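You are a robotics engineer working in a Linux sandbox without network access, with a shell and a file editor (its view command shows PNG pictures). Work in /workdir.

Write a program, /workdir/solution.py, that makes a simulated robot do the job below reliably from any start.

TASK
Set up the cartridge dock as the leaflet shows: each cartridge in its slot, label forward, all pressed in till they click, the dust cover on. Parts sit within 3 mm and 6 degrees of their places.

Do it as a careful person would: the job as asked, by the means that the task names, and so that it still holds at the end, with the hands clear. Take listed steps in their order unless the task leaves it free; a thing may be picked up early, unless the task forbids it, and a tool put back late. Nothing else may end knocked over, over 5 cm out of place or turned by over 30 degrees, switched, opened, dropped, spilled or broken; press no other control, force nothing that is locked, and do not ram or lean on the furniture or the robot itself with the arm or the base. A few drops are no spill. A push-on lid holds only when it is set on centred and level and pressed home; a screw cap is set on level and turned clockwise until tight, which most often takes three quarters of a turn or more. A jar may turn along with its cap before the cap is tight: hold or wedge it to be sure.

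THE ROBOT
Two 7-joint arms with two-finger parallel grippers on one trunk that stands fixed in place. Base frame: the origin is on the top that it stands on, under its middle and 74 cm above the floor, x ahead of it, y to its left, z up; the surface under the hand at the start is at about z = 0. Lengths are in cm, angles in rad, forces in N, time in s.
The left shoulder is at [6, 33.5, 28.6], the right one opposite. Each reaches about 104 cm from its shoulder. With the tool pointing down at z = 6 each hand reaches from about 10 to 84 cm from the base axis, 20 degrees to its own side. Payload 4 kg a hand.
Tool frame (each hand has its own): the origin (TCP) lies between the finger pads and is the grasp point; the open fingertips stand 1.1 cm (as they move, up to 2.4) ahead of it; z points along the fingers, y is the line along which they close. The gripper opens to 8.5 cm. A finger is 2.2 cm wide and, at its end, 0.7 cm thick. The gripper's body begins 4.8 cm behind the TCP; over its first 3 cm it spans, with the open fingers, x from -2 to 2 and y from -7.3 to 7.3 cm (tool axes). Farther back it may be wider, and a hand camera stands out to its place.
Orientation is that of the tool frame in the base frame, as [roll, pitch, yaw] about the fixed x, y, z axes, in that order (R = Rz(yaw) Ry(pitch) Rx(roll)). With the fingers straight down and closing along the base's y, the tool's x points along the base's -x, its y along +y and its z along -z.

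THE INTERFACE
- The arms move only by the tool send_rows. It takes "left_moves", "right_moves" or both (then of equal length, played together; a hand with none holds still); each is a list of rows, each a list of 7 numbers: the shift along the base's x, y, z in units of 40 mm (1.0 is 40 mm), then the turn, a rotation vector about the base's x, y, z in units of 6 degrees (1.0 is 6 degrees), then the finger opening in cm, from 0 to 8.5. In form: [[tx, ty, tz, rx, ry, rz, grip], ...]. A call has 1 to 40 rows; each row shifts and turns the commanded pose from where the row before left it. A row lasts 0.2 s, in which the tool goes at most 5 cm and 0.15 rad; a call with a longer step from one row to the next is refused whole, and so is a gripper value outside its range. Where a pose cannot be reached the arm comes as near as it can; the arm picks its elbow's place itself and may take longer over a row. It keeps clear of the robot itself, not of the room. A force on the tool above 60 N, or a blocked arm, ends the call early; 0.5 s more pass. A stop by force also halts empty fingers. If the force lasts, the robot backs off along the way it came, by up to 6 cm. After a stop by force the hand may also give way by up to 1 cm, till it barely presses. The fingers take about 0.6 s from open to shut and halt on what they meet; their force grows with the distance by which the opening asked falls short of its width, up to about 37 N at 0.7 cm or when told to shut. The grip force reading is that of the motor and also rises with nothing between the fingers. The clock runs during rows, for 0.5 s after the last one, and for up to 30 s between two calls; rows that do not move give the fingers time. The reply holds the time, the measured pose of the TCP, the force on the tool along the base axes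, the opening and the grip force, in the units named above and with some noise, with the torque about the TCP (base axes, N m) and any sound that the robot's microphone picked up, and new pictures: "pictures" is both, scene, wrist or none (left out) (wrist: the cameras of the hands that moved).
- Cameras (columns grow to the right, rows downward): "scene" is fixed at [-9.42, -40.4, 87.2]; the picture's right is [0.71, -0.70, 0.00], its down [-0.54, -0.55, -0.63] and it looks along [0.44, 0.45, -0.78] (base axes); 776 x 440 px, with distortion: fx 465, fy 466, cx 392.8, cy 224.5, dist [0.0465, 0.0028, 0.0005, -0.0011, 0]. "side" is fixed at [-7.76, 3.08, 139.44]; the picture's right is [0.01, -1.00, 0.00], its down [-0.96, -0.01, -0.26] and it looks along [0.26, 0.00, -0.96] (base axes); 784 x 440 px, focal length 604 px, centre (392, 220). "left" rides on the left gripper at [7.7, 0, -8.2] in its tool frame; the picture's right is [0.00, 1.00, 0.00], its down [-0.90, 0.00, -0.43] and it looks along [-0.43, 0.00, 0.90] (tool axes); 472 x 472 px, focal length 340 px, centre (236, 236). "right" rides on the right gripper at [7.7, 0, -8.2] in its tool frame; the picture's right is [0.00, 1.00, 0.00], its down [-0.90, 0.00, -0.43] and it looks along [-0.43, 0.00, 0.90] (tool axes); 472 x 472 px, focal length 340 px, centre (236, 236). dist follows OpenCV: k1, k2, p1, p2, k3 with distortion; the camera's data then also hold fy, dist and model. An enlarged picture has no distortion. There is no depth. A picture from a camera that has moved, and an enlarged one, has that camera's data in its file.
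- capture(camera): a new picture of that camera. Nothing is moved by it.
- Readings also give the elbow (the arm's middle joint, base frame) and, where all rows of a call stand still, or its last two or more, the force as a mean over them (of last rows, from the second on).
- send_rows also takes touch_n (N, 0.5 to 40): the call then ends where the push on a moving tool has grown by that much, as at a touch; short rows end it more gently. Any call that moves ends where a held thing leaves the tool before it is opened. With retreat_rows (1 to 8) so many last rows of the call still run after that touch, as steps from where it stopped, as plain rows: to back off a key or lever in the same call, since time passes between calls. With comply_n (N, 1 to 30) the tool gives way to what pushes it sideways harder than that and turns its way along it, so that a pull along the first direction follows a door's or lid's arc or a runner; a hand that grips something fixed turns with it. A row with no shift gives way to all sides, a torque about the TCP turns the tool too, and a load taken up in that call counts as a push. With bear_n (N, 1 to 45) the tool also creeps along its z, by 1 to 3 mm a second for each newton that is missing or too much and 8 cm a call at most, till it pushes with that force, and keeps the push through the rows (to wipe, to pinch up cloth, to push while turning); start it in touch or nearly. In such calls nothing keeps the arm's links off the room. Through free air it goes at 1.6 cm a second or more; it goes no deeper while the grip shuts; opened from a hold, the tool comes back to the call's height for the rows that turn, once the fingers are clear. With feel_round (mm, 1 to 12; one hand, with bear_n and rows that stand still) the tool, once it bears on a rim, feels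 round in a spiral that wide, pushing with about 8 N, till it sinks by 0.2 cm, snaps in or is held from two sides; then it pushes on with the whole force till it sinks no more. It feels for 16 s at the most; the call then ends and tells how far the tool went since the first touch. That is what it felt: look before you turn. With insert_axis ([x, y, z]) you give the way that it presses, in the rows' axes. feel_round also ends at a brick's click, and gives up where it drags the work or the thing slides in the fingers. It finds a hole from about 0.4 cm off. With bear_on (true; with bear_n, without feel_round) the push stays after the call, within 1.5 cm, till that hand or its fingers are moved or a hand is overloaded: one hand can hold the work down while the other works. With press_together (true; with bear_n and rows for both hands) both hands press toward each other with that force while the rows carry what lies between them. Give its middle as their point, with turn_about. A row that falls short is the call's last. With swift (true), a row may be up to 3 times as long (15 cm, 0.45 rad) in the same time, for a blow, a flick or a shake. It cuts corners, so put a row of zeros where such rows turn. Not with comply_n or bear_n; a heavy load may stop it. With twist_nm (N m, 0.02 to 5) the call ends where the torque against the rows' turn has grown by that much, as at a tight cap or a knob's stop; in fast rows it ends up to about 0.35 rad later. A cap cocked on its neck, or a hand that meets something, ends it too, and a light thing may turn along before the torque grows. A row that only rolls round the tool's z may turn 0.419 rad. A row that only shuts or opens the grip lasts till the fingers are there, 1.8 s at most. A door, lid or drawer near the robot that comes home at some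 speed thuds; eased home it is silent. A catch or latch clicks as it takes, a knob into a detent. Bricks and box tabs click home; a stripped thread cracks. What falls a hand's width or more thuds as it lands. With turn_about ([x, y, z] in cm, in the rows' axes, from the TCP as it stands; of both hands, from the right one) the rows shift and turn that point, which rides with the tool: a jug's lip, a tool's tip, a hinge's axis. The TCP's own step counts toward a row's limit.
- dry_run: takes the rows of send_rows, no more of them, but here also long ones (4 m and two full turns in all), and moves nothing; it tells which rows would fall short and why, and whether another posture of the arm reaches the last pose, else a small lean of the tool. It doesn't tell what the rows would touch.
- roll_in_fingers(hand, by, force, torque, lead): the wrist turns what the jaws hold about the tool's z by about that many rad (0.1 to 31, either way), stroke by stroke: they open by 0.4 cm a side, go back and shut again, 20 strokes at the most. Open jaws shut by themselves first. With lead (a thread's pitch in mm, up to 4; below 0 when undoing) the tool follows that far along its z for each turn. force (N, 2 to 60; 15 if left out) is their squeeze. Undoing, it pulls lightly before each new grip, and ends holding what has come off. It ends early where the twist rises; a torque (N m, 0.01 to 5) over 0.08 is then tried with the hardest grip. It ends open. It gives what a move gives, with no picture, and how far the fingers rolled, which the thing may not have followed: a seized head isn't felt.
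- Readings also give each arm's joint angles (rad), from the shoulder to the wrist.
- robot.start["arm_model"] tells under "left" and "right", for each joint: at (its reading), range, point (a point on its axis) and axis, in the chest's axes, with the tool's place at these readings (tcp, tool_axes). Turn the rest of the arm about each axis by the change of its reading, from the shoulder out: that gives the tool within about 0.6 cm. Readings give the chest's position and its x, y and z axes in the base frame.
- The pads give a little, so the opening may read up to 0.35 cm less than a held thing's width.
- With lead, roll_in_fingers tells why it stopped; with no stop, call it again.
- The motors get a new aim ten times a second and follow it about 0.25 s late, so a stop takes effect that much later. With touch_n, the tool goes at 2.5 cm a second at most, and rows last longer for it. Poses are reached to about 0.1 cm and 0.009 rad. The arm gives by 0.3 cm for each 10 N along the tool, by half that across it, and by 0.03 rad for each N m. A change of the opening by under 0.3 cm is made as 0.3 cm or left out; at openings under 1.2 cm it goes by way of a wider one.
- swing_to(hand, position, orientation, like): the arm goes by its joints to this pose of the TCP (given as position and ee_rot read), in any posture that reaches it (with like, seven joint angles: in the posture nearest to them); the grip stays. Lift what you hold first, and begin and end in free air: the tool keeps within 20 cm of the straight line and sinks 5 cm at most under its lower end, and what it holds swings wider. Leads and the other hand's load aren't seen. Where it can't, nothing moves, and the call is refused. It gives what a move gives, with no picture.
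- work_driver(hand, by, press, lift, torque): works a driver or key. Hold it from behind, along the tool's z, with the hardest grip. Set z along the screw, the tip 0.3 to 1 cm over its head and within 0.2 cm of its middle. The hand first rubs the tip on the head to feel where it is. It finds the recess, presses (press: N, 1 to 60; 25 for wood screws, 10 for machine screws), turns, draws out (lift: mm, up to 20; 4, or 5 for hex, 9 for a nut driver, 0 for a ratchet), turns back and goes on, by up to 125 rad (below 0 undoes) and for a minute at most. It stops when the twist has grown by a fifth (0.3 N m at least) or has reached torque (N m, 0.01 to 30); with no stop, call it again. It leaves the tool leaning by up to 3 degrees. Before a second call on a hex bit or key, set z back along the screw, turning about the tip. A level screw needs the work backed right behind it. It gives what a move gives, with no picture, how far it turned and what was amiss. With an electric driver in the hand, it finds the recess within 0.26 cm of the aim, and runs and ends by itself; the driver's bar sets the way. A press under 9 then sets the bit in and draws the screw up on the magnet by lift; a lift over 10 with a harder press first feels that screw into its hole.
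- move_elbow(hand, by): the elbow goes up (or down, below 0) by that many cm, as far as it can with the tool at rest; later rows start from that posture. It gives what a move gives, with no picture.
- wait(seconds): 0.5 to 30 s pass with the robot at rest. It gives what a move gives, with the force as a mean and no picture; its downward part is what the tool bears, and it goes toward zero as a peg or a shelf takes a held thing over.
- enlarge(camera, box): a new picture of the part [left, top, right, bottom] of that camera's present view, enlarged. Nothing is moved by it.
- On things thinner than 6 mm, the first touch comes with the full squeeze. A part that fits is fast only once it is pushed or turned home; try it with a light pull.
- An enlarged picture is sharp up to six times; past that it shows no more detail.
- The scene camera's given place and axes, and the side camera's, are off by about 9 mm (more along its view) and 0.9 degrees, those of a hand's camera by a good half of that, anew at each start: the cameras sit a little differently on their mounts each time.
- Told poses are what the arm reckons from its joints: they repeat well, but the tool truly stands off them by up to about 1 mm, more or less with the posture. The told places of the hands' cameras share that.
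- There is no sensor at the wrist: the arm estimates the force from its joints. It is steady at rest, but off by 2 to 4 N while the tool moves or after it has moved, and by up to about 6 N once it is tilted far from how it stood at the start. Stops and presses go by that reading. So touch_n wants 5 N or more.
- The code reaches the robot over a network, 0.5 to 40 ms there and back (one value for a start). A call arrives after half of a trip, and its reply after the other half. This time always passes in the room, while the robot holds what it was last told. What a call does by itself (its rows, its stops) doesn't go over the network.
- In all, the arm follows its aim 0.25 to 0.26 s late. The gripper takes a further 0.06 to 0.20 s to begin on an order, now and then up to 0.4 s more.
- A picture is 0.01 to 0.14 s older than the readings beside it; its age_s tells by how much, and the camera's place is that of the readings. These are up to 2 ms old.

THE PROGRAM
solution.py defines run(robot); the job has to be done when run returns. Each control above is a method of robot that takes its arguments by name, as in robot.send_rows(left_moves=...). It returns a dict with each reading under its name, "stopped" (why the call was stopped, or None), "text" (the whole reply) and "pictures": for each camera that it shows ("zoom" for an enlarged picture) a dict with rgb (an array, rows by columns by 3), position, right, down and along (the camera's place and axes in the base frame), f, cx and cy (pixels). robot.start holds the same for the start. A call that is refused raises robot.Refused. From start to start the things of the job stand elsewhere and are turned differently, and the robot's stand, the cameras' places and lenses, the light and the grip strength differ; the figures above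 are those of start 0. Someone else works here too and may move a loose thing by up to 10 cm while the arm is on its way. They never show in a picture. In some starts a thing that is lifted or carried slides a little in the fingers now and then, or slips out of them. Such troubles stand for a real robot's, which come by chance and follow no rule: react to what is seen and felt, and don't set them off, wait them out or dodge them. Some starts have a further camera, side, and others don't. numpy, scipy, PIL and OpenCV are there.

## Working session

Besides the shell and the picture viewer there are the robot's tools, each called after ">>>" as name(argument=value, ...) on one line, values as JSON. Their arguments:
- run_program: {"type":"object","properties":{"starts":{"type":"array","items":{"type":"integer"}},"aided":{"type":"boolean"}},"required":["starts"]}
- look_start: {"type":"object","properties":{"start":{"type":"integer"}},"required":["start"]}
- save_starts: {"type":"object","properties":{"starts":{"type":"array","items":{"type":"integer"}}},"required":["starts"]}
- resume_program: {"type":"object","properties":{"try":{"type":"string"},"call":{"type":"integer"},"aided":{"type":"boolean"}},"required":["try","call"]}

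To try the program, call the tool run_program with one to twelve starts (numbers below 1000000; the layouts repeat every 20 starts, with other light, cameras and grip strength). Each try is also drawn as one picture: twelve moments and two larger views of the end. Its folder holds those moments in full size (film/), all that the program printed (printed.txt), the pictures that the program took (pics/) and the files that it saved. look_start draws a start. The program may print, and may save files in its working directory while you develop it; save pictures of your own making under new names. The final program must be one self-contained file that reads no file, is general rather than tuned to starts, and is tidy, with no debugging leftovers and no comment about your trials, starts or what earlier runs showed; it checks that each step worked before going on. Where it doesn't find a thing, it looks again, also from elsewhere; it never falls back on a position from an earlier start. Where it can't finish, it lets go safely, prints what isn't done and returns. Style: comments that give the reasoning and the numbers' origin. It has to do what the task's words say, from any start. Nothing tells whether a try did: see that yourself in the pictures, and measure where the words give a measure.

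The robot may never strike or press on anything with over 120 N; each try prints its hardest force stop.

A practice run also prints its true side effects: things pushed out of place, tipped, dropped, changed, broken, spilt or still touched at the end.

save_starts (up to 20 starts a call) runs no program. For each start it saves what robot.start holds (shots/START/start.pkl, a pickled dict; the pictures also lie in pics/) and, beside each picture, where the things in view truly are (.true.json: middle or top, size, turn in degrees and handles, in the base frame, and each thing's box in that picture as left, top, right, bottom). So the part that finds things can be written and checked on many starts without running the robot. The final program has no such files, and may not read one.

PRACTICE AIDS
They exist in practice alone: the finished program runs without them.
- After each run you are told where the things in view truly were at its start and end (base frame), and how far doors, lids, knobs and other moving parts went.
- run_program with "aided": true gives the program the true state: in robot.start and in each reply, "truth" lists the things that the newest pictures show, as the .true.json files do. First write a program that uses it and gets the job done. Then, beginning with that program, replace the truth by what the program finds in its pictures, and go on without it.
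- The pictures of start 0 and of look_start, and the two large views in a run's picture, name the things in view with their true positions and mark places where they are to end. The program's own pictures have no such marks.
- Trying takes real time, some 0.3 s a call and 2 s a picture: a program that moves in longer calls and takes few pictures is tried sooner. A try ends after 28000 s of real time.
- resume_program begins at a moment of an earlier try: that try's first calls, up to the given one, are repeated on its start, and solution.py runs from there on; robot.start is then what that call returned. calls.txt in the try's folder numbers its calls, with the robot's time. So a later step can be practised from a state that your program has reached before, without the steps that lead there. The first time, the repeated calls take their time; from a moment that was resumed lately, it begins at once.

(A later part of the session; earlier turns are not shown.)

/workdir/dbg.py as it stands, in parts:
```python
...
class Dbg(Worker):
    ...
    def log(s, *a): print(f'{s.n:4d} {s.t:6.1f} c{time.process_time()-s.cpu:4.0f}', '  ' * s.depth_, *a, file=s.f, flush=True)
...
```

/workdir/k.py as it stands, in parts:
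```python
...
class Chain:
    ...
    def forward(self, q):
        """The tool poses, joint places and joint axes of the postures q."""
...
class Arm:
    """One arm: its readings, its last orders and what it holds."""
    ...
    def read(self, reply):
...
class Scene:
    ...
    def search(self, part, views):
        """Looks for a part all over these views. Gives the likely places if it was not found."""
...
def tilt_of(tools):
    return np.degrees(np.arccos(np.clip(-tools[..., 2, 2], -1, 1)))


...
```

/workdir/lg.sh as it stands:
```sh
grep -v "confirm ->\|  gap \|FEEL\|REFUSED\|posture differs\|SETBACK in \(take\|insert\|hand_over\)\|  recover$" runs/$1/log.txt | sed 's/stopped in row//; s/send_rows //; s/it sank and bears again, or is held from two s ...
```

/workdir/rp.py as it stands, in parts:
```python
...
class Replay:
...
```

>>> run_program(starts=[21,22,23,25,26,27,29,30], aided=true)

```text
start 21: the program ran to its end; ended at 1175 s after 665 calls; force stops 0; side effects: none; picture: runs/015_start21/film.png
truly, at the start (base frame, cm): dust cover middle [44.0, 34.6, 4.3], turned -80.0 degrees; purple design cartridge middle [18.0, -6.5, 1.7], turned -177.0 degrees; yellow design cartridge middle [28.2, -23.4, 1.7], turned 93.0 degrees; green design cartridge middle [27.2, 25.0, 3.7], turned -167.0 degrees; red design cartridge middle [13.8, 15.5, 1.1], turned 93.0 degrees; blue design cartridge middle [24.1, -0.2, 1.7], turned -58.0 degrees; orange design cartridge middle [13.7, -21.1, 1.2], turned 121.0 degrees; link stick middle [22.0, 3.0, 3.2], turned -90.0 degrees; selector knob middle [17.9, -33.9, 0.9], turned -131.0 degrees; cartridge dock middle [36.0, 3.0, 3.2], turned -90.0 degrees; blue project board middle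 [32.5, 3.0, 1.0], turned -90.0 degrees; dock leaflet middle [60.2, 1.0, 13.3], turned -90.0 degrees
truly, at the end (base frame, cm): dust cover middle [35.9, 5.4, 7.7], turned -90.0 degrees; purple design cartridge middle [38.2, 10.8, 5.7], turned -91.0 degrees; yellow design cartridge middle [38.2, 5.3, 5.7], turned -90.0 degrees; green design cartridge middle [38.2, -0.1, 5.7], turned -90.0 degrees; red design cartridge middle [33.6, 10.8, 5.8], turned -90.0 degrees; blue design cartridge middle [33.6, 5.4, 5.7], turned -90.0 degrees; orange design cartridge middle [33.6, 0.0, 5.7], turned -90.0 degrees; link stick middle [38.9, -6.4, 5.2], turned -90.0 degrees; selector knob middle [33.1, -6.4, 5.3], turned -138.0 degrees
undone [] setbacks [0, 0, 0, 1, 0, 0, 1, 0, 1] time 1175 cpu 75

start 22: the program ran to its end; ended at 2567 s after 1411 calls; force stops 0; side effects: cd red on the floor; picture: runs/015_start22/film.png
truly, at the start (base frame, cm): dust cover middle [41.0, 30.5, 4.3], turned -90.0 degrees; purple design cartridge middle [26.4, 34.8, 1.7], turned -95.0 degrees; yellow design cartridge middle [27.3, -17.5, 1.7], turned 111.0 degrees; green design cartridge middle [50.1, 35.1, 1.3], turned -88.0 degrees; red design cartridge middle [18.3, 14.5, 1.7], turned 180.0 degrees; blue design cartridge middle [23.5, 28.7, 3.7], turned 152.0 degrees; orange design cartridge middle [19.3, 5.0, 1.7], turned -93.0 degrees; link stick middle [22.0, 8.0, 3.2], turned -90.0 degrees; selector knob middle [19.2, -25.8, 1.5], turned -141.0 degrees; dock leaflet middle [59.5, 8.0, 13.3], turned -90.0 degrees; cartridge dock middle [36.0, 8.0, 3.2], turned -90.0 degrees; blue project board middle [32.5, 8.0, 1.0], turned -90.0 degrees
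truly, at the end (base frame, cm): dust cover middle [41.0, 30.5, 4.3], turned -90.0 degrees; purple design cartridge middle [38.3, 15.8, 5.7], turned -90.0 degrees; yellow design cartridge middle [38.3, 10.4, 5.7], turned -90.0 degrees; green design cartridge middle [38.4, 5.0, 5.7], turned -90.0 degrees; red design cartridge middle [-72.8, -16.7, -73.2], turned 175.0 degrees; blue design cartridge middle [23.5, 28.7, 3.7], turned 152.0 degrees; orange design cartridge middle [19.3, 5.0, 1.7], turned -93.0 degrees; link stick middle [22.0, 8.0, 3.2], turned -90.0 degrees; selector knob middle [19.2, -25.8, 1.5], turned -141.0 degrees
undone ['red cartridge', 'blue cartridge', 'orange cartridge', 'link stick', 'knob', 'dust cover'] setbacks [1, 0, 0, 13, 0, 0, 0, 0, 0] time 2567 cpu 195

start 23: the program ran to its end; ended at 1390 s after 825 calls; force stops 0; side effects: none; picture: runs/015_start23/film.png
truly, at the start (base frame, cm): dust cover middle [47.2, 38.6, 4.0], turned 158.0 degrees; purple design cartridge middle [14.0, 19.3, 1.2], turned -45.0 degrees; yellow design cartridge middle [30.8, -20.9, 1.7], turned -142.0 degrees; green design cartridge middle [30.8, 34.5, 1.7], turned -51.0 degrees; red design cartridge middle [15.1, 0.4, 1.4], turned -100.0 degrees; blue design cartridge middle [26.9, 23.9, 1.7], turned -111.0 degrees; orange design cartridge middle [17.1, 11.7, 1.7], turned -13.0 degrees; link stick middle [22.0, 8.0, 3.2], turned -90.0 degrees; selector knob middle [20.5, -29.9, 0.9], turned 102.0 degrees; dock leaflet middle [59.9, 7.8, 13.3], turned -89.0 degrees; cartridge dock middle [36.0, 8.0, 3.2], turned -90.0 degrees; blue project board middle [32.5, 8.0, 1.0], turned -90.0 degrees
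truly, at the end (base frame, cm): dust cover middle [36.0, 10.4, 7.7], turned 90.0 degrees; purple design cartridge middle [38.3, 15.8, 5.7], turned -90.0 degrees; yellow design cartridge middle [38.3, 10.4, 5.7], turned -90.0 degrees; green design cartridge middle [38.3, 5.0, 5.7], turned -90.0 degrees; red design cartridge middle [33.8, 15.8, 5.7], turned -90.0 degrees; blue design cartridge middle [33.7, 10.4, 5.7], turned -90.0 degrees; orange design cartridge middle [33.7, 5.0, 5.7], turned -90.0 degrees; link stick middle [39.0, -1.4, 5.2], turned -90.0 degrees; selector knob middle [33.2, -1.4, 5.3], turned 103.0 degrees
undone [] setbacks [2, 3, 0, 0, 0, 1, 0, 0, 0] time 1390 cpu 106

start 25: the program ran to its end; ended at 1025 s after 565 calls; force stops 0; side effects: none; picture: runs/015_start25/film.png
truly, at the start (base frame, cm): dust cover middle [41.0, 30.5, 4.3], turned -90.0 degrees; purple design cartridge middle [26.2, 16.7, 1.7], turned 166.0 degrees; yellow design cartridge middle [27.5, -2.1, 1.7], turned 0.0 degrees; green design cartridge middle [31.4, 37.3, 1.7], turned 129.0 degrees; red design cartridge middle [18.4, 20.8, 1.7], turned -81.0 degrees; blue design cartridge middle [23.7, 30.0, 1.7], turned -91.0 degrees; orange design cartridge middle [12.8, 7.8, 0.8], turned 86.0 degrees; link stick middle [22.0, 8.0, 3.2], turned -90.0 degrees; selector knob middle [11.7, -21.2, 0.9], turned 52.0 degrees; cartridge dock middle [36.0, 8.0, 3.2], turned -90.0 degrees; dock leaflet middle [60.1, 6.9, 13.3], turned -91.0 degrees; blue project board middle [32.5, 8.0, 1.0], turned -90.0 degrees
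truly, at the end (base frame, cm): dust cover middle [36.0, 10.5, 7.7], turned -90.0 degrees; purple design cartridge middle [38.3, 15.8, 5.7], turned -90.0 degrees; yellow design cartridge middle [38.3, 10.4, 5.7], turned -90.0 degrees; green design cartridge middle [38.3, 5.0, 5.7], turned -90.0 degrees; red design cartridge middle [33.7, 15.8, 5.7], turned -90.0 degrees; blue design cartridge middle [33.7, 10.3, 5.8], turned -90.0 degrees; orange design cartridge middle [33.7, 5.0, 5.7], turned -90.0 degrees; link stick middle [39.0, -1.4, 5.2], turned -91.0 degrees; selector knob middle [33.2, -1.4, 5.3], turned 65.0 degrees
undone [] setbacks [0, 0, 0, 0, 0, 0, 0, 0, 1] time 1025 cpu 66

start 26: the program ran to its end; ended at 948 s after 520 calls; force stops 0; side effects: none; picture: runs/015_start26/film.png
truly, at the start (base frame, cm): dust cover middle [34.3, 39.2, 4.3], turned -9.0 degrees; purple design cartridge middle [15.9, 18.4, 1.6], turned -122.0 degrees; yellow design cartridge middle [38.9, -14.0, 1.7], turned -75.0 degrees; green design cartridge middle [26.9, 24.3, 1.7], turned 39.0 degrees; red design cartridge middle [25.3, 18.7, 3.7], turned -95.0 degrees; blue design cartridge middle [27.0, 8.4, 1.7], turned 83.0 degrees; orange design cartridge middle [25.2, -24.5, 1.7], turned 161.0 degrees; link stick middle [22.0, 8.0, 3.2], turned -90.0 degrees; selector knob middle [10.7, -19.2, 0.9], turned 16.0 degrees; dock leaflet middle [59.5, 8.0, 13.3], turned -90.0 degrees; cartridge dock middle [36.0, 8.0, 3.2], turned -90.0 degrees; blue project board middle [32.5, 8.0, 1.0], turned -90.0 degrees
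truly, at the end (base frame, cm): dust cover middle [36.0, 10.4, 7.7], turned -90.0 degrees; purple design cartridge middle [38.3, 15.8, 5.7], turned -91.0 degrees; yellow design cartridge middle [38.3, 10.4, 5.7], turned -90.0 degrees; green design cartridge middle [38.3, 5.0, 5.7], turned -90.0 degrees; red design cartridge middle [33.7, 15.8, 5.7], turned -90.0 degrees; blue design cartridge middle [33.7, 10.4, 5.7], turned -90.0 degrees; orange design cartridge middle [33.7, 5.1, 5.7], turned -90.0 degrees; link stick middle [39.0, -1.4, 5.2], turned -90.0 degrees; selector knob middle [33.2, -1.4, 5.3], turned 4.0 degrees
undone [] setbacks [0, 0, 0, 0, 0, 0, 0, 0, 0] time 948 cpu 66

start 27: the program ran to its end; ended at 1031 s after 569 calls; force stops 0; side effects: none; picture: runs/015_start27/film.png
truly, at the start (base frame, cm): dust cover middle [43.0, 39.7, 4.3], turned 74.0 degrees; purple design cartridge middle [18.7, 30.9, 1.7], turned -94.0 degrees; yellow design cartridge middle [33.8, -16.6, 1.7], turned 39.0 degrees; green design cartridge middle [28.4, 31.8, 1.7], turned 93.0 degrees; red design cartridge middle [18.9, -16.3, 1.7], turned 110.0 degrees; blue design cartridge middle [14.8, 20.8, 1.3], turned 59.0 degrees; orange design cartridge middle [24.4, 22.4, 3.7], turned 38.0 degrees; link stick middle [22.0, 8.0, 3.2], turned -90.0 degrees; selector knob middle [16.7, -26.1, 1.4], turned 26.0 degrees; cartridge dock middle [36.0, 8.0, 3.2], turned -90.0 degrees; dock leaflet middle [59.5, 8.0, 13.3], turned -90.0 degrees; blue project board middle [32.5, 8.0, 1.0], turned -90.0 degrees
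truly, at the end (base frame, cm): dust cover middle [36.1, 10.3, 7.7], turned 90.0 degrees; purple design cartridge middle [38.3, 15.7, 5.7], turned -90.0 degrees; yellow design cartridge middle [38.3, 10.3, 5.7], turned -90.0 degrees; green design cartridge middle [38.3, 4.9, 5.7], turned -90.0 degrees; red design cartridge middle [33.7, 15.7, 5.7], turned -90.0 degrees; blue design cartridge middle [33.7, 10.3, 5.7], turned -90.0 degrees; orange design cartridge middle [33.7, 4.9, 5.7], turned -90.0 degrees; link stick middle [39.0, -1.5, 5.2], turned -90.0 degrees; selector knob middle [33.2, -1.5, 5.3], turned 17.0 degrees
undone [] setbacks [1, 0, 0, 0, 0, 0, 0, 0, 0] time 1031 cpu 70

start 29: the program ran to its end; ended at 1138 s after 610 calls; force stops 0; side effects: none; picture: runs/015_start29/film.png
truly, at the start (base frame, cm): dust cover middle [30.6, 37.8, 4.3], turned -166.0 degrees; purple design cartridge middle [14.9, 7.1, 1.3], turned 134.0 degrees; yellow design cartridge middle [29.8, -18.3, 1.7], turned 162.0 degrees; green design cartridge middle [49.3, 36.2, 1.5], turned -126.0 degrees; red design cartridge middle [18.3, -4.9, 1.7], turned 0.0 degrees; blue design cartridge middle [16.3, 19.1, 1.7], turned -114.0 degrees; orange design cartridge middle [12.0, -16.6, 0.8], turned 125.0 degrees; link stick middle [22.0, 8.0, 3.2], turned -90.0 degrees; selector knob middle [18.3, -25.8, 1.5], turned 2.0 degrees; dock leaflet middle [59.5, 8.0, 13.3], turned -90.0 degrees; cartridge dock middle [36.0, 8.0, 3.2], turned -90.0 degrees; blue project board middle [32.5, 8.0, 1.0], turned -90.0 degrees
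truly, at the end (base frame, cm): dust cover middle [36.0, 10.4, 7.7], turned 90.0 degrees; purple design cartridge middle [38.3, 15.9, 5.7], turned -90.0 degrees; yellow design cartridge middle [38.3, 10.4, 5.7], turned -90.0 degrees; green design cartridge middle [38.3, 5.1, 5.7], turned -90.0 degrees; red design cartridge middle [33.7, 15.9, 5.7], turned -90.0 degrees; blue design cartridge middle [33.7, 10.4, 5.7], turned -90.0 degrees; orange design cartridge middle [33.7, 5.0, 5.7], turned -90.0 degrees; link stick middle [39.0, -1.4, 5.2], turned -90.0 degrees; selector knob middle [33.2, -1.4, 5.3], turned 5.0 degrees
undone [] setbacks [0, 0, 1, 0, 0, 0, 0, 0, 0] time 1138 cpu 68

start 30: the program ran to its end; ended at 1182 s after 640 calls; force stops 0; side effects: none; picture: runs/015_start30/film.png
truly, at the start (base frame, cm): dust cover middle [41.0, 30.5, 4.3], turned -90.0 degrees; purple design cartridge middle [14.0, -4.6, 1.2], turned 13.0 degrees; yellow design cartridge middle [30.6, -17.4, 1.7], turned 105.0 degrees; green design cartridge middle [29.3, 35.9, 1.7], turned -10.0 degrees; red design cartridge middle [15.6, -9.9, 1.5], turned -76.0 degrees; blue design cartridge middle [15.2, 33.7, 1.4], turned 28.0 degrees; orange design cartridge middle [22.6, 4.3, 1.7], turned 89.0 degrees; link stick middle [22.0, 8.0, 3.2], turned -90.0 degrees; selector knob middle [14.1, -28.6, 0.9], turned 159.0 degrees; dock leaflet middle [59.5, 8.0, 13.3], turned -90.0 degrees; cartridge dock middle [36.0, 8.0, 3.2], turned -90.0 degrees; blue project board middle [32.5, 8.0, 1.0], turned -90.0 degrees
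truly, at the end (base frame, cm): dust cover middle [35.9, 10.4, 7.7], turned -90.0 degrees; purple design cartridge middle [38.3, 15.7, 5.7], turned -90.0 degrees; yellow design cartridge middle [38.2, 10.3, 5.7], turned -90.0 degrees; green design cartridge middle [38.2, 4.9, 5.7], turned -90.0 degrees; red design cartridge middle [33.7, 15.7, 5.7], turned -90.0 degrees; blue design cartridge middle [33.6, 10.3, 5.7], turned -91.0 degrees; orange design cartridge middle [33.6, 4.9, 5.7], turned -91.0 degrees; link stick middle [38.9, -1.5, 5.2], turned -90.0 degrees; selector knob middle [33.0, -1.5, 5.3], turned 148.0 degrees
undone [] setbacks [0, 0, 0, 1, 1, 1, 0, 0, 0] time 1182 cpu 87
```

```bash
cd /workdir && sh lg.sh 015_start22 | sed -n '/locate red/,$p' | head -30; for s in 21 23 25 27 29 30; do echo == $s; grep -B3 "^Setback" runs/015_start$s/log.txt | grep -v "^--\|REFUSED\|SETBACK in \(insert\|hand_over\|look_at\)" | cut -c1-190 | sed 's/ cartridge//g'; done
```

```text
 269  483.5 c  42  locate red
 281  506.8 c  46  locate -> true [18.3, 14.5, 1.7] t90 err [0.06, 0.02, 0.03] t-0.4 y-0.1
 282  513.3 c  46  take right red w5.6 play1.2 tilt1 area0.71
 295  531.0 c  47  hand_over right
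 300  540.6 c  47    take left red w4.2 play1.2 tilt45 area0.79
 306  550.1 c  47      measure_grip -> slid [0.06 2.06]  true [38.0, -16.4, 15.4] t44 err [0.01, -0.11, -0.01] t0.8 y0.0 =>  [0.01, -0.06, -0.05] t0.8 y-1.4
 309  553.6 c  47      measure_grip -> slid [0.07 1.52]  true [38.0, -16.5, 15.4] t44 err [0.01, 0.04, -0.06] t0.8 y-1.4 =>  [0.06, -0.0, -0.02] t0.8 y-0.4
 315  563.7 c  47  insert left
Setback: the red slipped out of the left hand.
 316  568.8 c  47    !! None heard: thud, thud [-1.0, -3.0, -1.0] 6.8 
 316  568.8 c  47  locate red
 328  587.4 c  48    survey
 407  750.1 c  58    SETBACK in locate the red was not found none
Setback: the red was not found.
 408  751.8 c  58  locate red
 408  751.8 c  58    survey
 481  888.8 c  70    SETBACK in locate the red was not found none
Setback: the red was not found.
 482  890.4 c  70  locate red
 482  890.4 c  70    survey
 563 1049.7 c  81    SETBACK in locate the red was not found none
Setback: the red was not found.
 564 1051.3 c  81  locate red
 564 1051.3 c  81    survey
 653 1211.1 c  90    SETBACK in locate the red was not found none
Setback: the red was not found.
 654 1212.9 c  90  locate red
 654 1212.9 c  90    survey
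 721 1339.9 c 100    SETBACK in locate the red was not found none
Setback: the red was not found.
== 21
 233  434.2 c  34    confirm -> true [13.8, 15.5, 1.1] t77 err [-0.02, -0.04, 0.05] t-1.9 y-0.4
 236  437.7 c  34      SETBACK in confirm the red is not where it was true [8.2, 10.1, 0.8] t90 err [5.58, 5.36, 0.35] t-14.9 y0.6
 236  437.7 c  34    SETBACK in take the red is not where it was true [8.2, 10.1, 0.8] t90 err [5.58, 5.36, 0.35] t-14.9 y0.6
Setback: the red is not where it was.
 474  865.8 c  58    confirm -> true [22.0, 3.0, 3.2] t0 err [-0.06, -0.01, -0.0] t0.0 y0.6
 477  869.2 c  58    confirm -> true [22.0, 3.0, 3.2] t0 err [-0.06, -0.02, 0.0] t0.0 y0.3
 480  873.2 c  58     gap 0.87 force [ 2.5 -0.2  1.6]
Setback: the link stick slipped out of the left hand.
 584 1041.1 c  69    confirm -> true [44.0, 34.6, 4.3] t0 err [-0.07, -0.03, 0.0] t0.0 y0.1
 587 1044.6 c  69    confirm -> true [44.0, 34.6, 4.3] t0 err [-0.07, -0.03, 0.0] t0.0 y0.1
 590 1048.5 c  70     gap 1.4 force [ 0.6 -2.4  0.9]
Setback: the dust cover slipped out of the left hand.
== 23
 103  184.8 c  26     gap 4.22 force [0.8 1.3 1.6]
 105  187.7 c  26  hand_over right
Setback: the purple slipped out of the right hand.
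 130  224.0 c  29    confirm -> true [42.8, -22.0, 1.7] t90 err [-0.08, 0.04, 0.0] t0.0 y0.3
 133  227.4 c  29      SETBACK in confirm the purple is not where it was true [41.8, -14.8, 1.7] t90 err [0.92, -7.16, 0.0] t0.0 y0.3
 133  227.4 c  29    SETBACK in take the purple is not where it was true [41.8, -14.8, 1.7] t90 err [0.92, -7.16, 0.0] t0.0 y0.3
Setback: the purple is not where it was.
 216  357.8 c  37    confirm -> true [30.8, -20.9, 1.7] t90 err [-0.05, 0.08, 0.0] t0.0 y-0.0
 219  361.2 c  37    confirm -> true [30.8, -20.9, 1.7] t90 err [-0.05, 0.06, 0.0] t0.0 y-0.1
 222  365.2 c  37     gap 4.22 force [-0.6  0.6  0. ]
Setback: the yellow slipped out of the left hand.
 277  449.7 c  48     gap 4.22 force [-2.6  1.6  0.3]
 279  452.5 c  48  hand_over left
Setback: the yellow slipped out of the left hand.
 314  507.0 c  53     gap 4.22 force [-1.8  0.2  0.4]
 316  509.8 c  54  hand_over left
Setback: the yellow slipped out of the left hand.
 616 1032.8 c  82     gap 4.22 force [ 1.  -0.3  1.6]
 618 1035.6 c  83  hand_over right
Setback: the orange slipped out of the right hand.
== 25
 534  969.1 c  65      !! touch [1.0, 2.0, 2.0] 1.4 proud 0.35
 534  969.1 c  65      SETBACK in press the dust cover did not go home true [35.8, 10.5, 8.0] t4 err [0.07, -0.07, 0.05] t-0.3 y0.0
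Setback: the dust cover did not go home.
== 27
  64  117.3 c  18    confirm -> true [18.7, 30.9, 1.7] t90 err [0.0, 0.07, 0.0] t0.0 y0.1
  67  120.7 c  18      SETBACK in confirm the purple is not where it was true [22.7, 37.0, 1.7] t90 err [-4.0, -6.03, 0.0] t0.0 y-2.9
  67  120.7 c  18    SETBACK in take the purple is not where it was true [22.7, 37.0, 1.7] t90 err [-4.0, -6.03, 0.0] t0.0 y-2.9
Setback: the purple is not where it was.
== 29
 203  393.8 c  30       gap 1.59 force [-4.6  0.6  3.1]
 207  404.5 c  30  insert right
Setback: the green slipped out of the right hand.
== 30
Setback: the left arm finds no clear way.
 369  656.5 c  47     gap 1.59 force [0.8 0.2 2.9]
 371  659.3 c  47  insert right
Setback: the blue slipped out of the right hand.
 482  857.9 c  60      !! touch [-0.0, -1.0, 4.0] 1.59 proud 0.70
 482  857.9 c  60      SETBACK in press the orange did not go home true [33.8, 5.2, 6.2] t5 err [0.03, 0.16, 0.2] t-0.5 y0.3
Setback: the orange did not go home.
```

```bash
cd /workdir && cat > sw.py <<'E'
import sys,rp
from dev import *
import k as S
run=sys.argv[1]; R=rp.Replay(run); arms={n:S.Arm(n,R.start) for n in('left','right')}
a,b=int(sys.argv[2]),int(sys.argv[3]); prev=None
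for i,(n,k,o) in enumerate(R.tape[:b],1):
    if isinstance(o,str):
        if i>=a: print(i,n,'refused')
        continue
    if 'left_position' not in o: continue
    if i>=a:
        h=k.get('hand') or ('left' if 'left_moves' in k else 'right')
        print(i,n,h,o['time_s'],round(o['time_s']-prev['time_s'],1),o[h+'_position'],o[h+'_finger_gap'],o.get('stopped'),[l for l in o['text'].splitlines() if l.startswith('heard')])
        if n=='swing_to':
            q0,q1=np.array(prev[h+'_joint angles']),np.array(k['like']); print('   q',q0,'->',q1,'got',o[h+'_joint angles']); T=arms[h].chain.forward(np.linspace(q0,q1,7))[0]; print('   ',T[:,:3,3].round(0).tolist(),S.tilt_of(T).round(0))
    prev=o
E
python sw.py 015_start22 311 317; python sw.py 015_start29 205 209;  python sw.py 015_start30 370 373; python sw.py 015_start23 105 107
```

```text
311 send_rows left 556.5 2.0 [37.98, -14.91, 16.95] 5.4 None []
312 send_rows left 558.2 1.7 [38.0, -14.91, 16.99] 4.2 None []
313 send_rows right 559.4 1.2 [38.02, -17.48, 16.42] 6.8 None []
314 send_rows right 561.1 1.7 [37.95, -23.2, 22.12] 6.8 None []
315 swing_to right 563.7 2.6 [33.77, -35.17, 51.89] 6.8 None []
   q [-0.812  0.41  -0.583  2.093  2.499 -1.023  0.675] -> [-0.35  -0.3   -0.     1.5    2.9   -1.6    0.675] got [-0.353, -0.3, -0.003, 1.497, 2.901, -1.604, 0.674]
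    [[38.0, -23.0, 22.0], [40.0, -26.0, 25.0], [40.0, -28.0, 29.0], [41.0, -30.0, 34.0], [40.0, -32.0, 40.0], [37.0, -33.0, 46.0], [34.0, -35.0, 52.0]] [45. 38. 31. 25. 21. 21. 24.]
316 swing_to left 567.2 3.5 [20.03, -12.79, 39.76] 0.0 stopped (left hand): the held thing left the tool; the commanded pose is now the measured one ['heard: thud, thud']
   q [-0.058  1.063 -1.332  1.906 -1.791 -0.438 -0.283] -> [-0.05   0.291 -1.644  1.721 -2.595 -0.903 -1.   ] got [-0.061, 0.3, -1.667, 1.73, -2.569, -0.901, -1.016]
    [[38.0, -15.0, 17.0], [38.0, -15.0, 22.0], [37.0, -15.0, 27.0], [34.0, -14.0, 31.0], [30.0, -14.0, 35.0], [26.0, -14.0, 38.0], [20.0, -13.0, 40.0]] [45. 43. 41. 40. 38. 36. 34.]
317 wait right 568.8 1.6 [33.82, -35.15, 51.87] 6.8 None ['heard: thud, thud']
205 send_rows left 397.6 1.7 [31.26, -15.93, 21.9] 5.37 None []
206 swing_to left 401.1 3.5 [48.39, 20.26, 36.01] 5.37 None []
   q [1.838 0.679 0.529 1.599 0.614 0.942 2.051] -> [0.744 0.19  0.265 1.55  0.307 1.271 2.051] got [0.77, 0.19, 0.297, 1.55, 0.3, 1.271, 2.059]
    [[31.0, -16.0, 22.0], [37.0, -11.0, 24.0], [42.0, -5.0, 26.0], [45.0, 1.0, 28.0], [47.0, 8.0, 31.0], [48.0, 14.0, 33.0], [48.0, 20.0, 36.0]] [47. 42. 38. 33. 29. 25. 21.]
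207 swing_to left 404.5 3.4 [31.61, 42.23, 51.03] 5.37 None []
   q [0.77  0.19  0.297 1.55  0.3   1.271 2.059] -> [-0.35  -0.3    0.     1.5    0.     1.6    2.051] got [-0.307, -0.298, 0.026, 1.499, 0.012, 1.602, 2.033]
    [[48.0, 20.0, 36.0], [47.0, 26.0, 39.0], [45.0, 31.0, 41.0], [43.0, 35.0, 44.0], [39.0, 39.0, 47.0], [35.0, 41.0, 49.0], [32.0, 42.0, 51.0]] [21. 18. 16. 16. 16. 18. 20.]
208 swing_to right 410.3 5.8 [42.46, -21.11, 25.44] 1.59 None []
   q [ 0.229  0.721  0.525  1.792  2.286 -1.58  -1.182] -> [ 0.657  0.435  0.523  1.556  2.954 -1.46   0.47 ] got [0.634, 0.429, 0.49, 1.555, 2.964, -1.456, 0.454]
    [[40.0, -18.0, 17.0], [39.0, -18.0, 18.0], [38.0, -19.0, 19.0], [39.0, -20.0, 20.0], [40.0, -20.0, 21.0], [41.0, -21.0, 23.0], [42.0, -21.0, 25.0]] [50. 45. 39. 32. 26. 20. 14.]
209 swing_to right 412.7 2.4 [38.44, 4.53, 17.2] 0.0 stopped (right hand): the held thing left the tool; the commanded pose is now the measured one []
   q [ 0.634  0.429  0.49   1.555  2.964 -1.456  0.454] -> [ 1.221  0.614  0.576  1.547  2.78  -1.089  1.007] got [1.215, 0.614, 0.583, 1.543, 2.782, -1.103, 0.997]
    [[42.0, -21.0, 26.0], [43.0, -17.0, 24.0], [43.0, -12.0, 23.0], [42.0, -8.0, 21.0], [42.0, -4.0, 20.0], [40.0, 1.0, 18.0], [38.0, 5.0, 17.0]] [14. 12. 10.  7.  5.  2.  0.]
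370 send_rows right 658.0 1.5 [33.89, -20.1, 8.74] 1.59 None []
371 send_rows right 659.3 1.3 [33.85, -20.05, 14.28] 1.59 None []
372 swing_to right 661.2 1.9 [34.03, -19.41, 14.41] 0.0 stopped (right hand): the held thing left the tool; the commanded pose is now the measured one ['heard: thud']
   q [-0.469  1.101 -1.766  2.166 -2.065 -1.461  1.943] -> [ 0.298  0.576 -0.666  1.131 -2.9   -1.377  0.035] got [-0.454, 1.07, -1.728, 2.142, -2.086, -1.429, 1.831]
    [[34.0, -20.0, 14.0], [34.0, -18.0, 15.0], [36.0, -15.0, 16.0], [38.0, -11.0, 18.0], [41.0, -6.0, 21.0], [45.0, -1.0, 26.0], [48.0, 4.0, 33.0]] [ 0.  8. 12. 13. 10.  6. 11.]
373 wait right 662.7 1.5 [34.02, -19.41, 14.41] 0.0 None []
105 send_rows right 187.7 1.3 [38.0, -16.02, 11.32] 4.22 None []
106 swing_to right 190.2 2.5 [45.0, -20.33, 12.7] 0.0 stopped (right hand): the held thing left the tool; the commanded pose is now the measured one []
   q [-0.061  0.538 -0.754  2.054  0.545  0.749  1.066] -> [-0.259  0.576 -0.41   1.789 -0.143  0.835  1.265] got [-0.209, 0.567, -0.504, 1.855, 0.042, 0.817, 1.204]
    [[38.0, -16.0, 11.0], [39.0, -17.0, 11.0], [41.0, -18.0, 12.0], [42.0, -19.0, 12.0], [44.0, -20.0, 12.0], [46.0, -21.0, 13.0], [49.0, -22.0, 14.0]] [ 0.  3.  6.  9. 12. 15. 19.]
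107 wait right 191.8 1.6 [44.91, -20.24, 12.68] 0.0 None []
```

```bash
cd /workdir && cat > sw2.py <<'E'
import sys,rp,glob
from dev import *
import k as S
for run in sorted(glob.glob(f'runs/{sys.argv[1]}_*')):
    run=run[5:]
    try: R=rp.Replay(run)
    except Exception: continue
    arms={n:S.Arm(n,R.start) for n in('left','right')}; prev=None; out=[]
    for i,(n,k,o) in enumerate(R.tape,1):
        if isinstance(o,str) or 'left_position' not in o: continue
        if n=='swing_to' and prev[k['hand']+'_grip_force']>10:
            h=k['hand']; q0,q1=np.array(prev[h+'_joint angles']),np.array(k['like']); T=arms[h].chain.forward(np.linspace(q0,q1,9))[0][:,:3,3]
            d=np.linalg.norm(np.diff(T,axis=0),axis=1).sum()
            if T[:,2].max()>24 or T[:,0].max()>52 or (T[:,0].min()<min(T[0,0],24)-1) or 'left the tool' in str(o['stopped']): out.append(f"{i}:z{T[:,2].max():.0f},x{T[:,0].min():.0f}-{T[:,0].max():.0f},v{d/(o['time_s']-prev['time_s']-.5):.0f}"+('*' if o['stopped'] else ''))
        prev=o
    print(run,' '.join(out))
E
python sw2.py 015; python sw2.py 014; grep -h -A3 "slipped out" runs/01[45]*/log.txt | grep -c locate
```

```text
32Traceback (most recent call last):
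  File "/workdir/sw2.py", line 11, in <module>
    if n=='swing_to' and prev[k['hand']+'_grip_force']>10:
                         ~~~~^^^^^^^^^^^^^^^^^^^^^^^^^
TypeError: 'NoneType' object is not subscriptable
Traceback (most recent call last):
  File "/workdir/sw2.py", line 11, in <module>
    if n=='swing_to' and prev[k['hand']+'_grip_force']>10:
                         ~~~~^^^^^^^^^^^^^^^^^^^^^^^^^
TypeError: 'NoneType' object is not subscriptable
```

View /workdir/runs/015_start22/film.png

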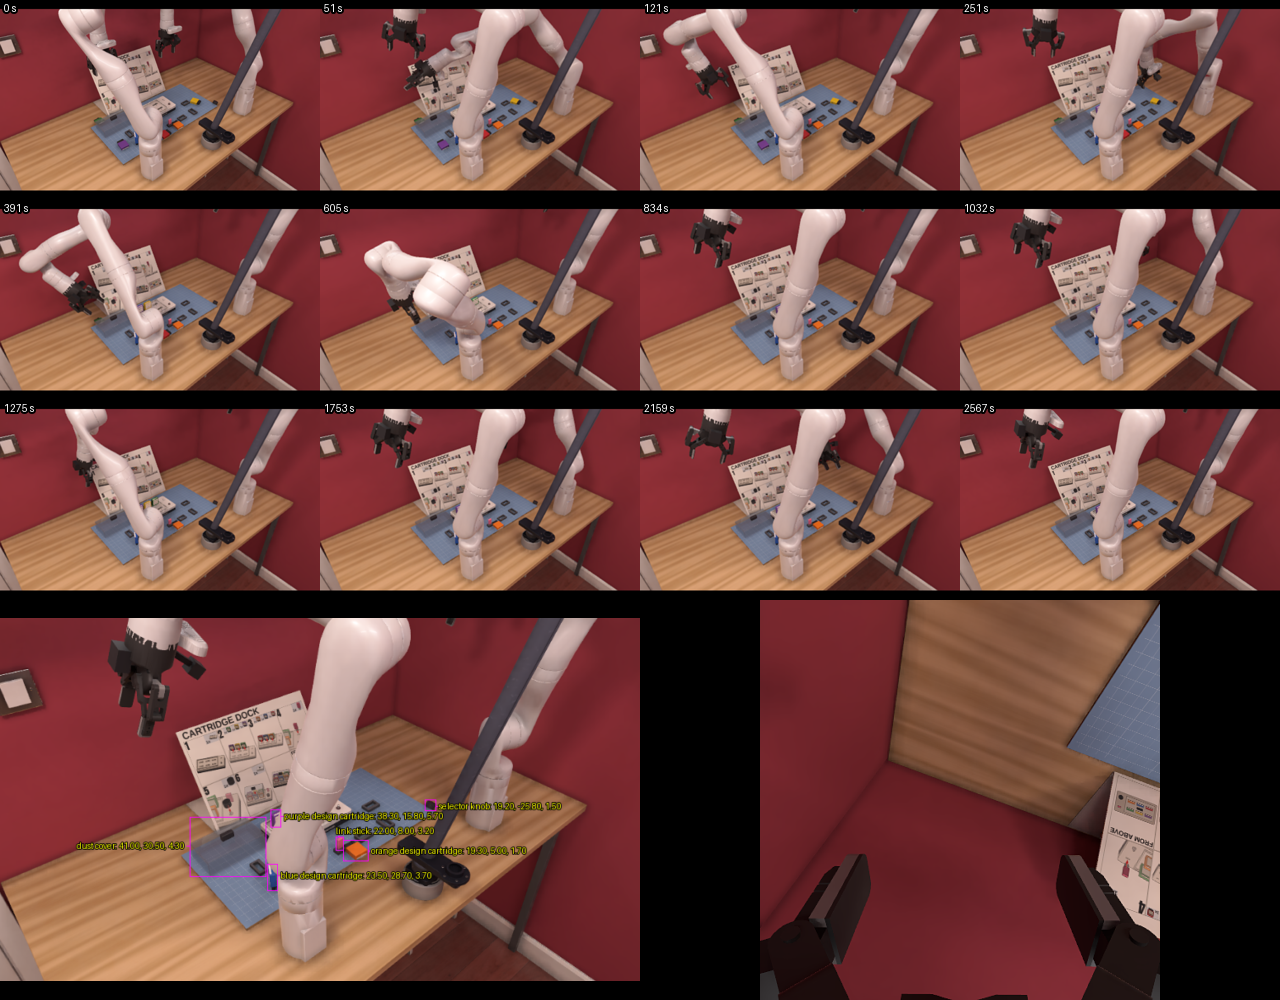

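```bash
cd /workdir && sed -i 's/; prev=None; out=\[\]/; prev=R.start; out=[]/' sw2.py && python sw2.py 015; python sw2.py 014; cat > drops.py <<'E'
import sys,rp,glob,re
from dev import *
for run in sorted(sum([glob.glob(f'runs/{a}_*') for a in sys.argv[1:]],[])):
    try: L=open(run+'/log.txt').read().splitlines(); R=rp.Replay(run[5:])
    except Exception: continue
    for i,l in enumerate(L):
        m=re.match(r'Setback: the (.*) slipped out of the (\w+) hand',l)
        if not m: continue
        n=int(L[i+1].split()[0]) ; o=R.tape[n-1][2] if not isinstance(R.tape[n-1][2],str) else None
        nx=next((x for x in L[i:] if 'locate ->' in x or 'not found' in x),''); t=re.search(r'true \[([^\]]*)\] t(\d+)',nx)
        p=np.array(o[m[2]+'_position']); e=np.array(eval(t[1])) if t else None
        print(run[5:],m[1][:6],p.round(0),'->',e,t and t[2],'' if e is None else round(np.linalg.norm((e-p)[:2]),1))
E
python drops.py 013 014 015
```

```text
015_start21 93:z42,x39-51,v14 94:z42,x38-51,v12 136:z20,x49-55,v5 137:z20,x38-54,v7 153:z25,x16-28,v10 154:z25,x16-40,v13 197:z20,x8-27,v9 278:z43,x8-40,v10 279:z43,x39-42,v14 335:z29,x24-50,v7 336:z29,x39-50,v17 350:z64,x10-37,v14 351:z64,x10-34,v25 424:z44,x26-61,v13 426:z44,x58-62,v10 427:z29,x45-58,v13 485:z25,x22-22,v5 516:z28,x22-41,v15 517:z28,x39-41,v12 595:z24,x41-46,v16 635:z26,x42-46,v22 636:z26,x36-42,v6
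015_start22 110:z25,x25-52,v10 111:z25,x38-52,v16 163:z28,x28-41,v16 164:z28,x36-41,v5 180:z29,x39-47,v9 181:z29,x38-46,v3 234:z28,x50-51,v5 235:z28,x38-55,v14 296:z29,x18-56,v13 298:z34,x56-61,v10 299:z35,x58-61,v11 300:z32,x38-58,v18 316:z40,x20-38,v11* 318:z42,x20-44,v18 319:z52,x29-44,v15 332:z52,x26-32,v6
015_start23 106:z14,x38-49,v6* 108:z25,x44-45,v7 168:z31,x42-48,v8 169:z31,x39-48,v12 184:z34,x25-39,v10 185:z34,x25-39,v10 228:z49,x30-46,v22 229:z51,x32-46,v20 251:z51,x21-39,v23 282:z13,x10-31,v12* 284:z25,x24-40,v22 285:z34,x16-39,v17 286:z51,x16-32,v18 306:z51,x32-50,v19 307:z44,x24-50,v28 308:z32,x24-25,v26 320:z13,x25-49,v19* 322:z25,x35-51,v21 323:z36,x33-50,v19 324:z51,x32-33,v12 344:z51,x32-48,v15 345:z45,x35-48,v17 346:z35,x31-36,v17 358:z17,x21-31,v5 375:z35,x38-41,v14 377:z46,x38-50,v12 378:z55,x50-55,v10 380:z60,x52-55,v5 381:z60,x42-52,v8 382:z59,x38-44,v31 431:z21,x20-31,v4 433:z26,x27-47,v15 434:z26,x27-38,v9 450:z20,x23-38,v16 455:z35,x46-50,v7 456:z35,x38-46,v10 501:z26,x15-37,v16 503:z27,x37-50,v11 504:z25,x50-54,v9 505:z23,x38-54,v10 523:z33,x46-49,v14 524:z33,x34-49,v9 565:z26,x26-33,v8 566:z26,x33-38,v9 581:z24,x38-41,v7 582:z24,x34-39,v8 623:z35,x16-17,v9 624:z34,x16-38,v51* 626:z35,x18-40,v16 627:z51,x32-41,v18 649:z51,x21-38,v20 650:z32,x19-22,v13 662:z28,x19-25,v8 663:z28,x25-39,v15 797:z25,x39-47,v11 798:z25,x36-39,v10
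015_start25 76:z34,x26-58,v11 77:z34,x39-58,v4 131:z26,x14-27,v6 132:z26,x14-38,v17 149:z29,x33-34,v6 150:z29,x33-38,v14 208:z35,x39-51,v12 210:z40,x48-51,v7 211:z40,x37-48,v8 212:z39,x37-42,v12 254:z25,x18-47,v9 256:z27,x47-48,v5 257:z27,x39-47,v10 273:z33,x28-38,v8 274:z33,x28-36,v26 317:z47,x24-29,v13 318:z47,x28-39,v9 333:z30,x37-48,v6 334:z30,x34-48,v12 397:z24,x25-38,v7 398:z24,x25-34,v11 439:z20,x15-22,v8
015_start26 91:z21,x22-33,v8 147:z37,x38-50,v9 148:z37,x38-50,v12 208:z31,x35-39,v5 209:z31,x35-39,v10 291:z15,x22-27,v7 309:z25,x38-53,v9 311:z29,x50-53,v7 312:z33,x40-50,v10 313:z33,x34-43,v8 355:z28,x35-57,v5 356:z28,x37-57,v18 371:z28,x31-39,v4 372:z28,x34-41,v20 414:z25,x22-23,v11 415:z25,x23-39,v20
015_start27 103:z19,x21-38,v7 117:z59,x27-42,v13 119:z59,x27-44,v11 120:z54,x45-53,v9 121:z41,x38-53,v9 180:z29,x32-38,v6 181:z29,x32-42,v12 225:z24,x34-38,v5 240:z25,x29-37,v6 241:z25,x29-38,v7 287:z22,x20-53,v16 288:z22,x37-53,v16 304:z44,x25-39,v20 306:z55,x25-36,v11 307:z61,x36-45,v4 310:z61,x45-48,v3 311:z60,x48-48,v5 312:z56,x37-48,v8 313:z44,x34-37,v32 374:z22,x14-38,v8 417:z41,x24-32,v7 418:z41,x32-34,v24
015_start29 132:z24,x31-36,v9 148:z33,x38-40,v13 149:z33,x38-40,v4 193:z34,x46-57,v6 194:z34,x37-57,v23 208:z25,x38-42,v2 209:z26,x38-43,v15* 211:z40,x29-39,v12 212:z52,x29-34,v13 248:z52,x28-35,v7 249:z36,x28-44,v10 307:z33,x38-45,v8 308:z32,x34-45,v6 351:z27,x16-49,v14 352:z27,x38-50,v15 369:z30,x29-39,v8 370:z30,x29-34,v11 423:z36,x13-25,v15 424:z36,x25-37,v6 440:z34,x40-47,v4 441:z34,x34-47,v9 528:z42,x33-43,v11 529:z52,x29-37,v13 542:z52,x29-56,v11 543:z40,x33-57,v23
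015_start30 92:z26,x39-44,v7 93:z26,x38-44,v4 158:z25,x45-47,v8 159:z25,x39-45,v6 160:z24,x38-45,v5 203:z31,x29-43,v11 204:z31,x39-49,v17 281:z22,x17-43,v10 282:z29,x17-54,v16 283:z29,x34-54,v17 344:z37,x15-38,v12 345:z37,x33-38,v21 372:z33,x34-48,v24* 374:z25,x34-38,v8 409:z32,x34-52,v10 410:z32,x34-52,v22 450:z18,x18-25,v6 467:z26,x39-55,v5 468:z26,x33-55,v7 609:z28,x41-46,v9 610:z29,x36-46,v11
014_start20 92:z24,x33-44,v12 93:z24,x38-44,v6 202:z34,x38-60,v22 203:z34,x38-60,v10 267:z41,x28-52,v23 268:z41,x39-55,v7 325:z14,x22-25,v2 342:z27,x38-41,v13 344:z44,x38-50,v9 346:z49,x49-50,v4 347:z50,x41-49,v5 348:z50,x34-42,v15 405:z45,x12-28,v12 407:z45,x28-42,v12 408:z40,x42-49,v14 409:z32,x38-50,v17 424:z28,x38-42,v5 425:z28,x34-42,v12 484:z16,x14-17,v5 500:z28,x23-36,v9 501:z29,x23-34,v10 539:z30,x22-45,v10 540:z30,x39-45,v10
014_start22 106:z26,x39-45,v4 107:z26,x38-43,v9 139:z24,x12-27,v10 156:z26,x21-39,v8 157:z26,x21-38,v6 222:z28,x39-50,v7 223:z28,x38-44,v7* 225:z51,x32-44,v15 259:z51,x32-44,v10 260:z37,x30-45,v18 316:z19,x18-20,v4* 318:z35,x20-45,v22 319:z51,x32-45,v14 340:z51,x32-43,v13 341:z30,x18-43,v18 353:z12,x10-19,v7 371:z29,x24-38,v7 372:z29,x24-34,v10 414:z21,x21-23,v6 415:z31,x23-39,v6 418:z31,x39-47,v6 419:z30,x47-51,v8 420:z26,x41-51,v9 421:z46,x41-60,v15 422:z46,x34-59,v13 475:z32,x36-40,v6 476:z32,x34-36,v4 517:z16,x18-22,v8 582:z15,x19-34,v25* 584:z47,x21-41,v18 585:z51,x32-42,v16 607:z51,x32-39,v12 608:z43,x21-41,v19 638:z21,x18-35,v9 681:z33,x35-50,v7 682:z59,x41-50,v13 683:z59,x41-50,v18 684:z28,x34-50,v26 711:z28,x34-48,v5 713:z28,x48-54,v10 714:z21,x35-53,v8 801:z27,x34-52,v4 803:z27,x49-52,v10 820:z32,x47-52,v6 821:z32,x34-52,v18 864:z25,x35-45,v10 865:z25,x44-55,v5 866:z20,x34-55,v17
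014_start24 92:z22,x46-52,v9 93:z22,x38-52,v16 189:z30,x30-38,v13 190:z51,x32-45,v17 210:z51,x32-43,v19 211:z38,x30-39,v12 223:z31,x30-50,v10 224:z52,x43-51,v7 225:z52,x38-49,v16 240:z39,x38-41,v7 241:z39,x38-39,v9 286:z26,x18-40,v6 287:z26,x36-40,v13 303:z25,x29-40,v5 304:z25,x31-34,v10 382:z58,x20-44,v16 384:z58,x44-56,v11 385:z50,x56-59,v12 386:z38,x38-59,v14 402:z36,x43-61,v13 403:z36,x34-61,v16* 405:z45,x34-38,v13 406:z51,x32-36,v15 438:z14,x15-26,v6 439:z26,x15-32,v3 440:z26,x32-40,v16 441:z51,x20-32,v13 442:z36,x20-41,v16 455:z50,x39-53,v10 456:z50,x34-53,v27 677:z51,x32-44,v18 689:z51,x32-37,v19 690:z37,x35-47,v11 721:z31,x42-49,v7 722:z31,x36-49,v13
014_start22 green  [39. 25. 28.] -> [ 41.  -15.7   1.7] 90 40.8
014_start22 red ca [18. 15.  6.] -> [18.8 13.   2.2] 75 1.7
014_start22 knob [ 19. -26.   3.] -> [ 20.5 -30.6   0.9] 180 4.4
014_start24 green  [30. 25.  6.] -> [30.2 24.5  1.7] 90 0.1
014_start24 orange [ 43. -23.  24.] -> [25.6 -0.5  2.2] 100 28.8
014_start24 dust c [41. 20.  9.] -> [41.7 20.1  4.3] 0 0.9
015_start21 link s [22.  3.  8.] -> [21.9  3.   3.2] 0 0.1
015_start21 dust c [44. 35.  9.] -> [44.  34.6  4.3] 0 0.1
015_start22 red ca [ 38. -15.  17.] -> None None 
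015_start23 purple [ 38. -16.  11.] -> [ 42.8 -22.    1.7] 90 7.7
015_start23 yellow [ 30. -20.   3.] -> [ 30.9 -21.    1.7] 90 1.0
015_start23 yellow [ 31. -21.   3.] -> [ 25.9 -22.1   1.7] 90 5.0
015_start23 yellow [ 25. -21.   3.] -> [ 31.5 -22.5   1.7] 90 6.2
015_start23 orange [17. 12.  3.] -> [20.9 11.3  2.3] 90 3.8
015_start29 green  [ 42. -21.  25.] -> [38.5  3.7  7.1] 0 25.1
015_start30 blue c [ 34. -20.  14.] -> [ 34.1 -19.5   3.7] 0 0.6
```

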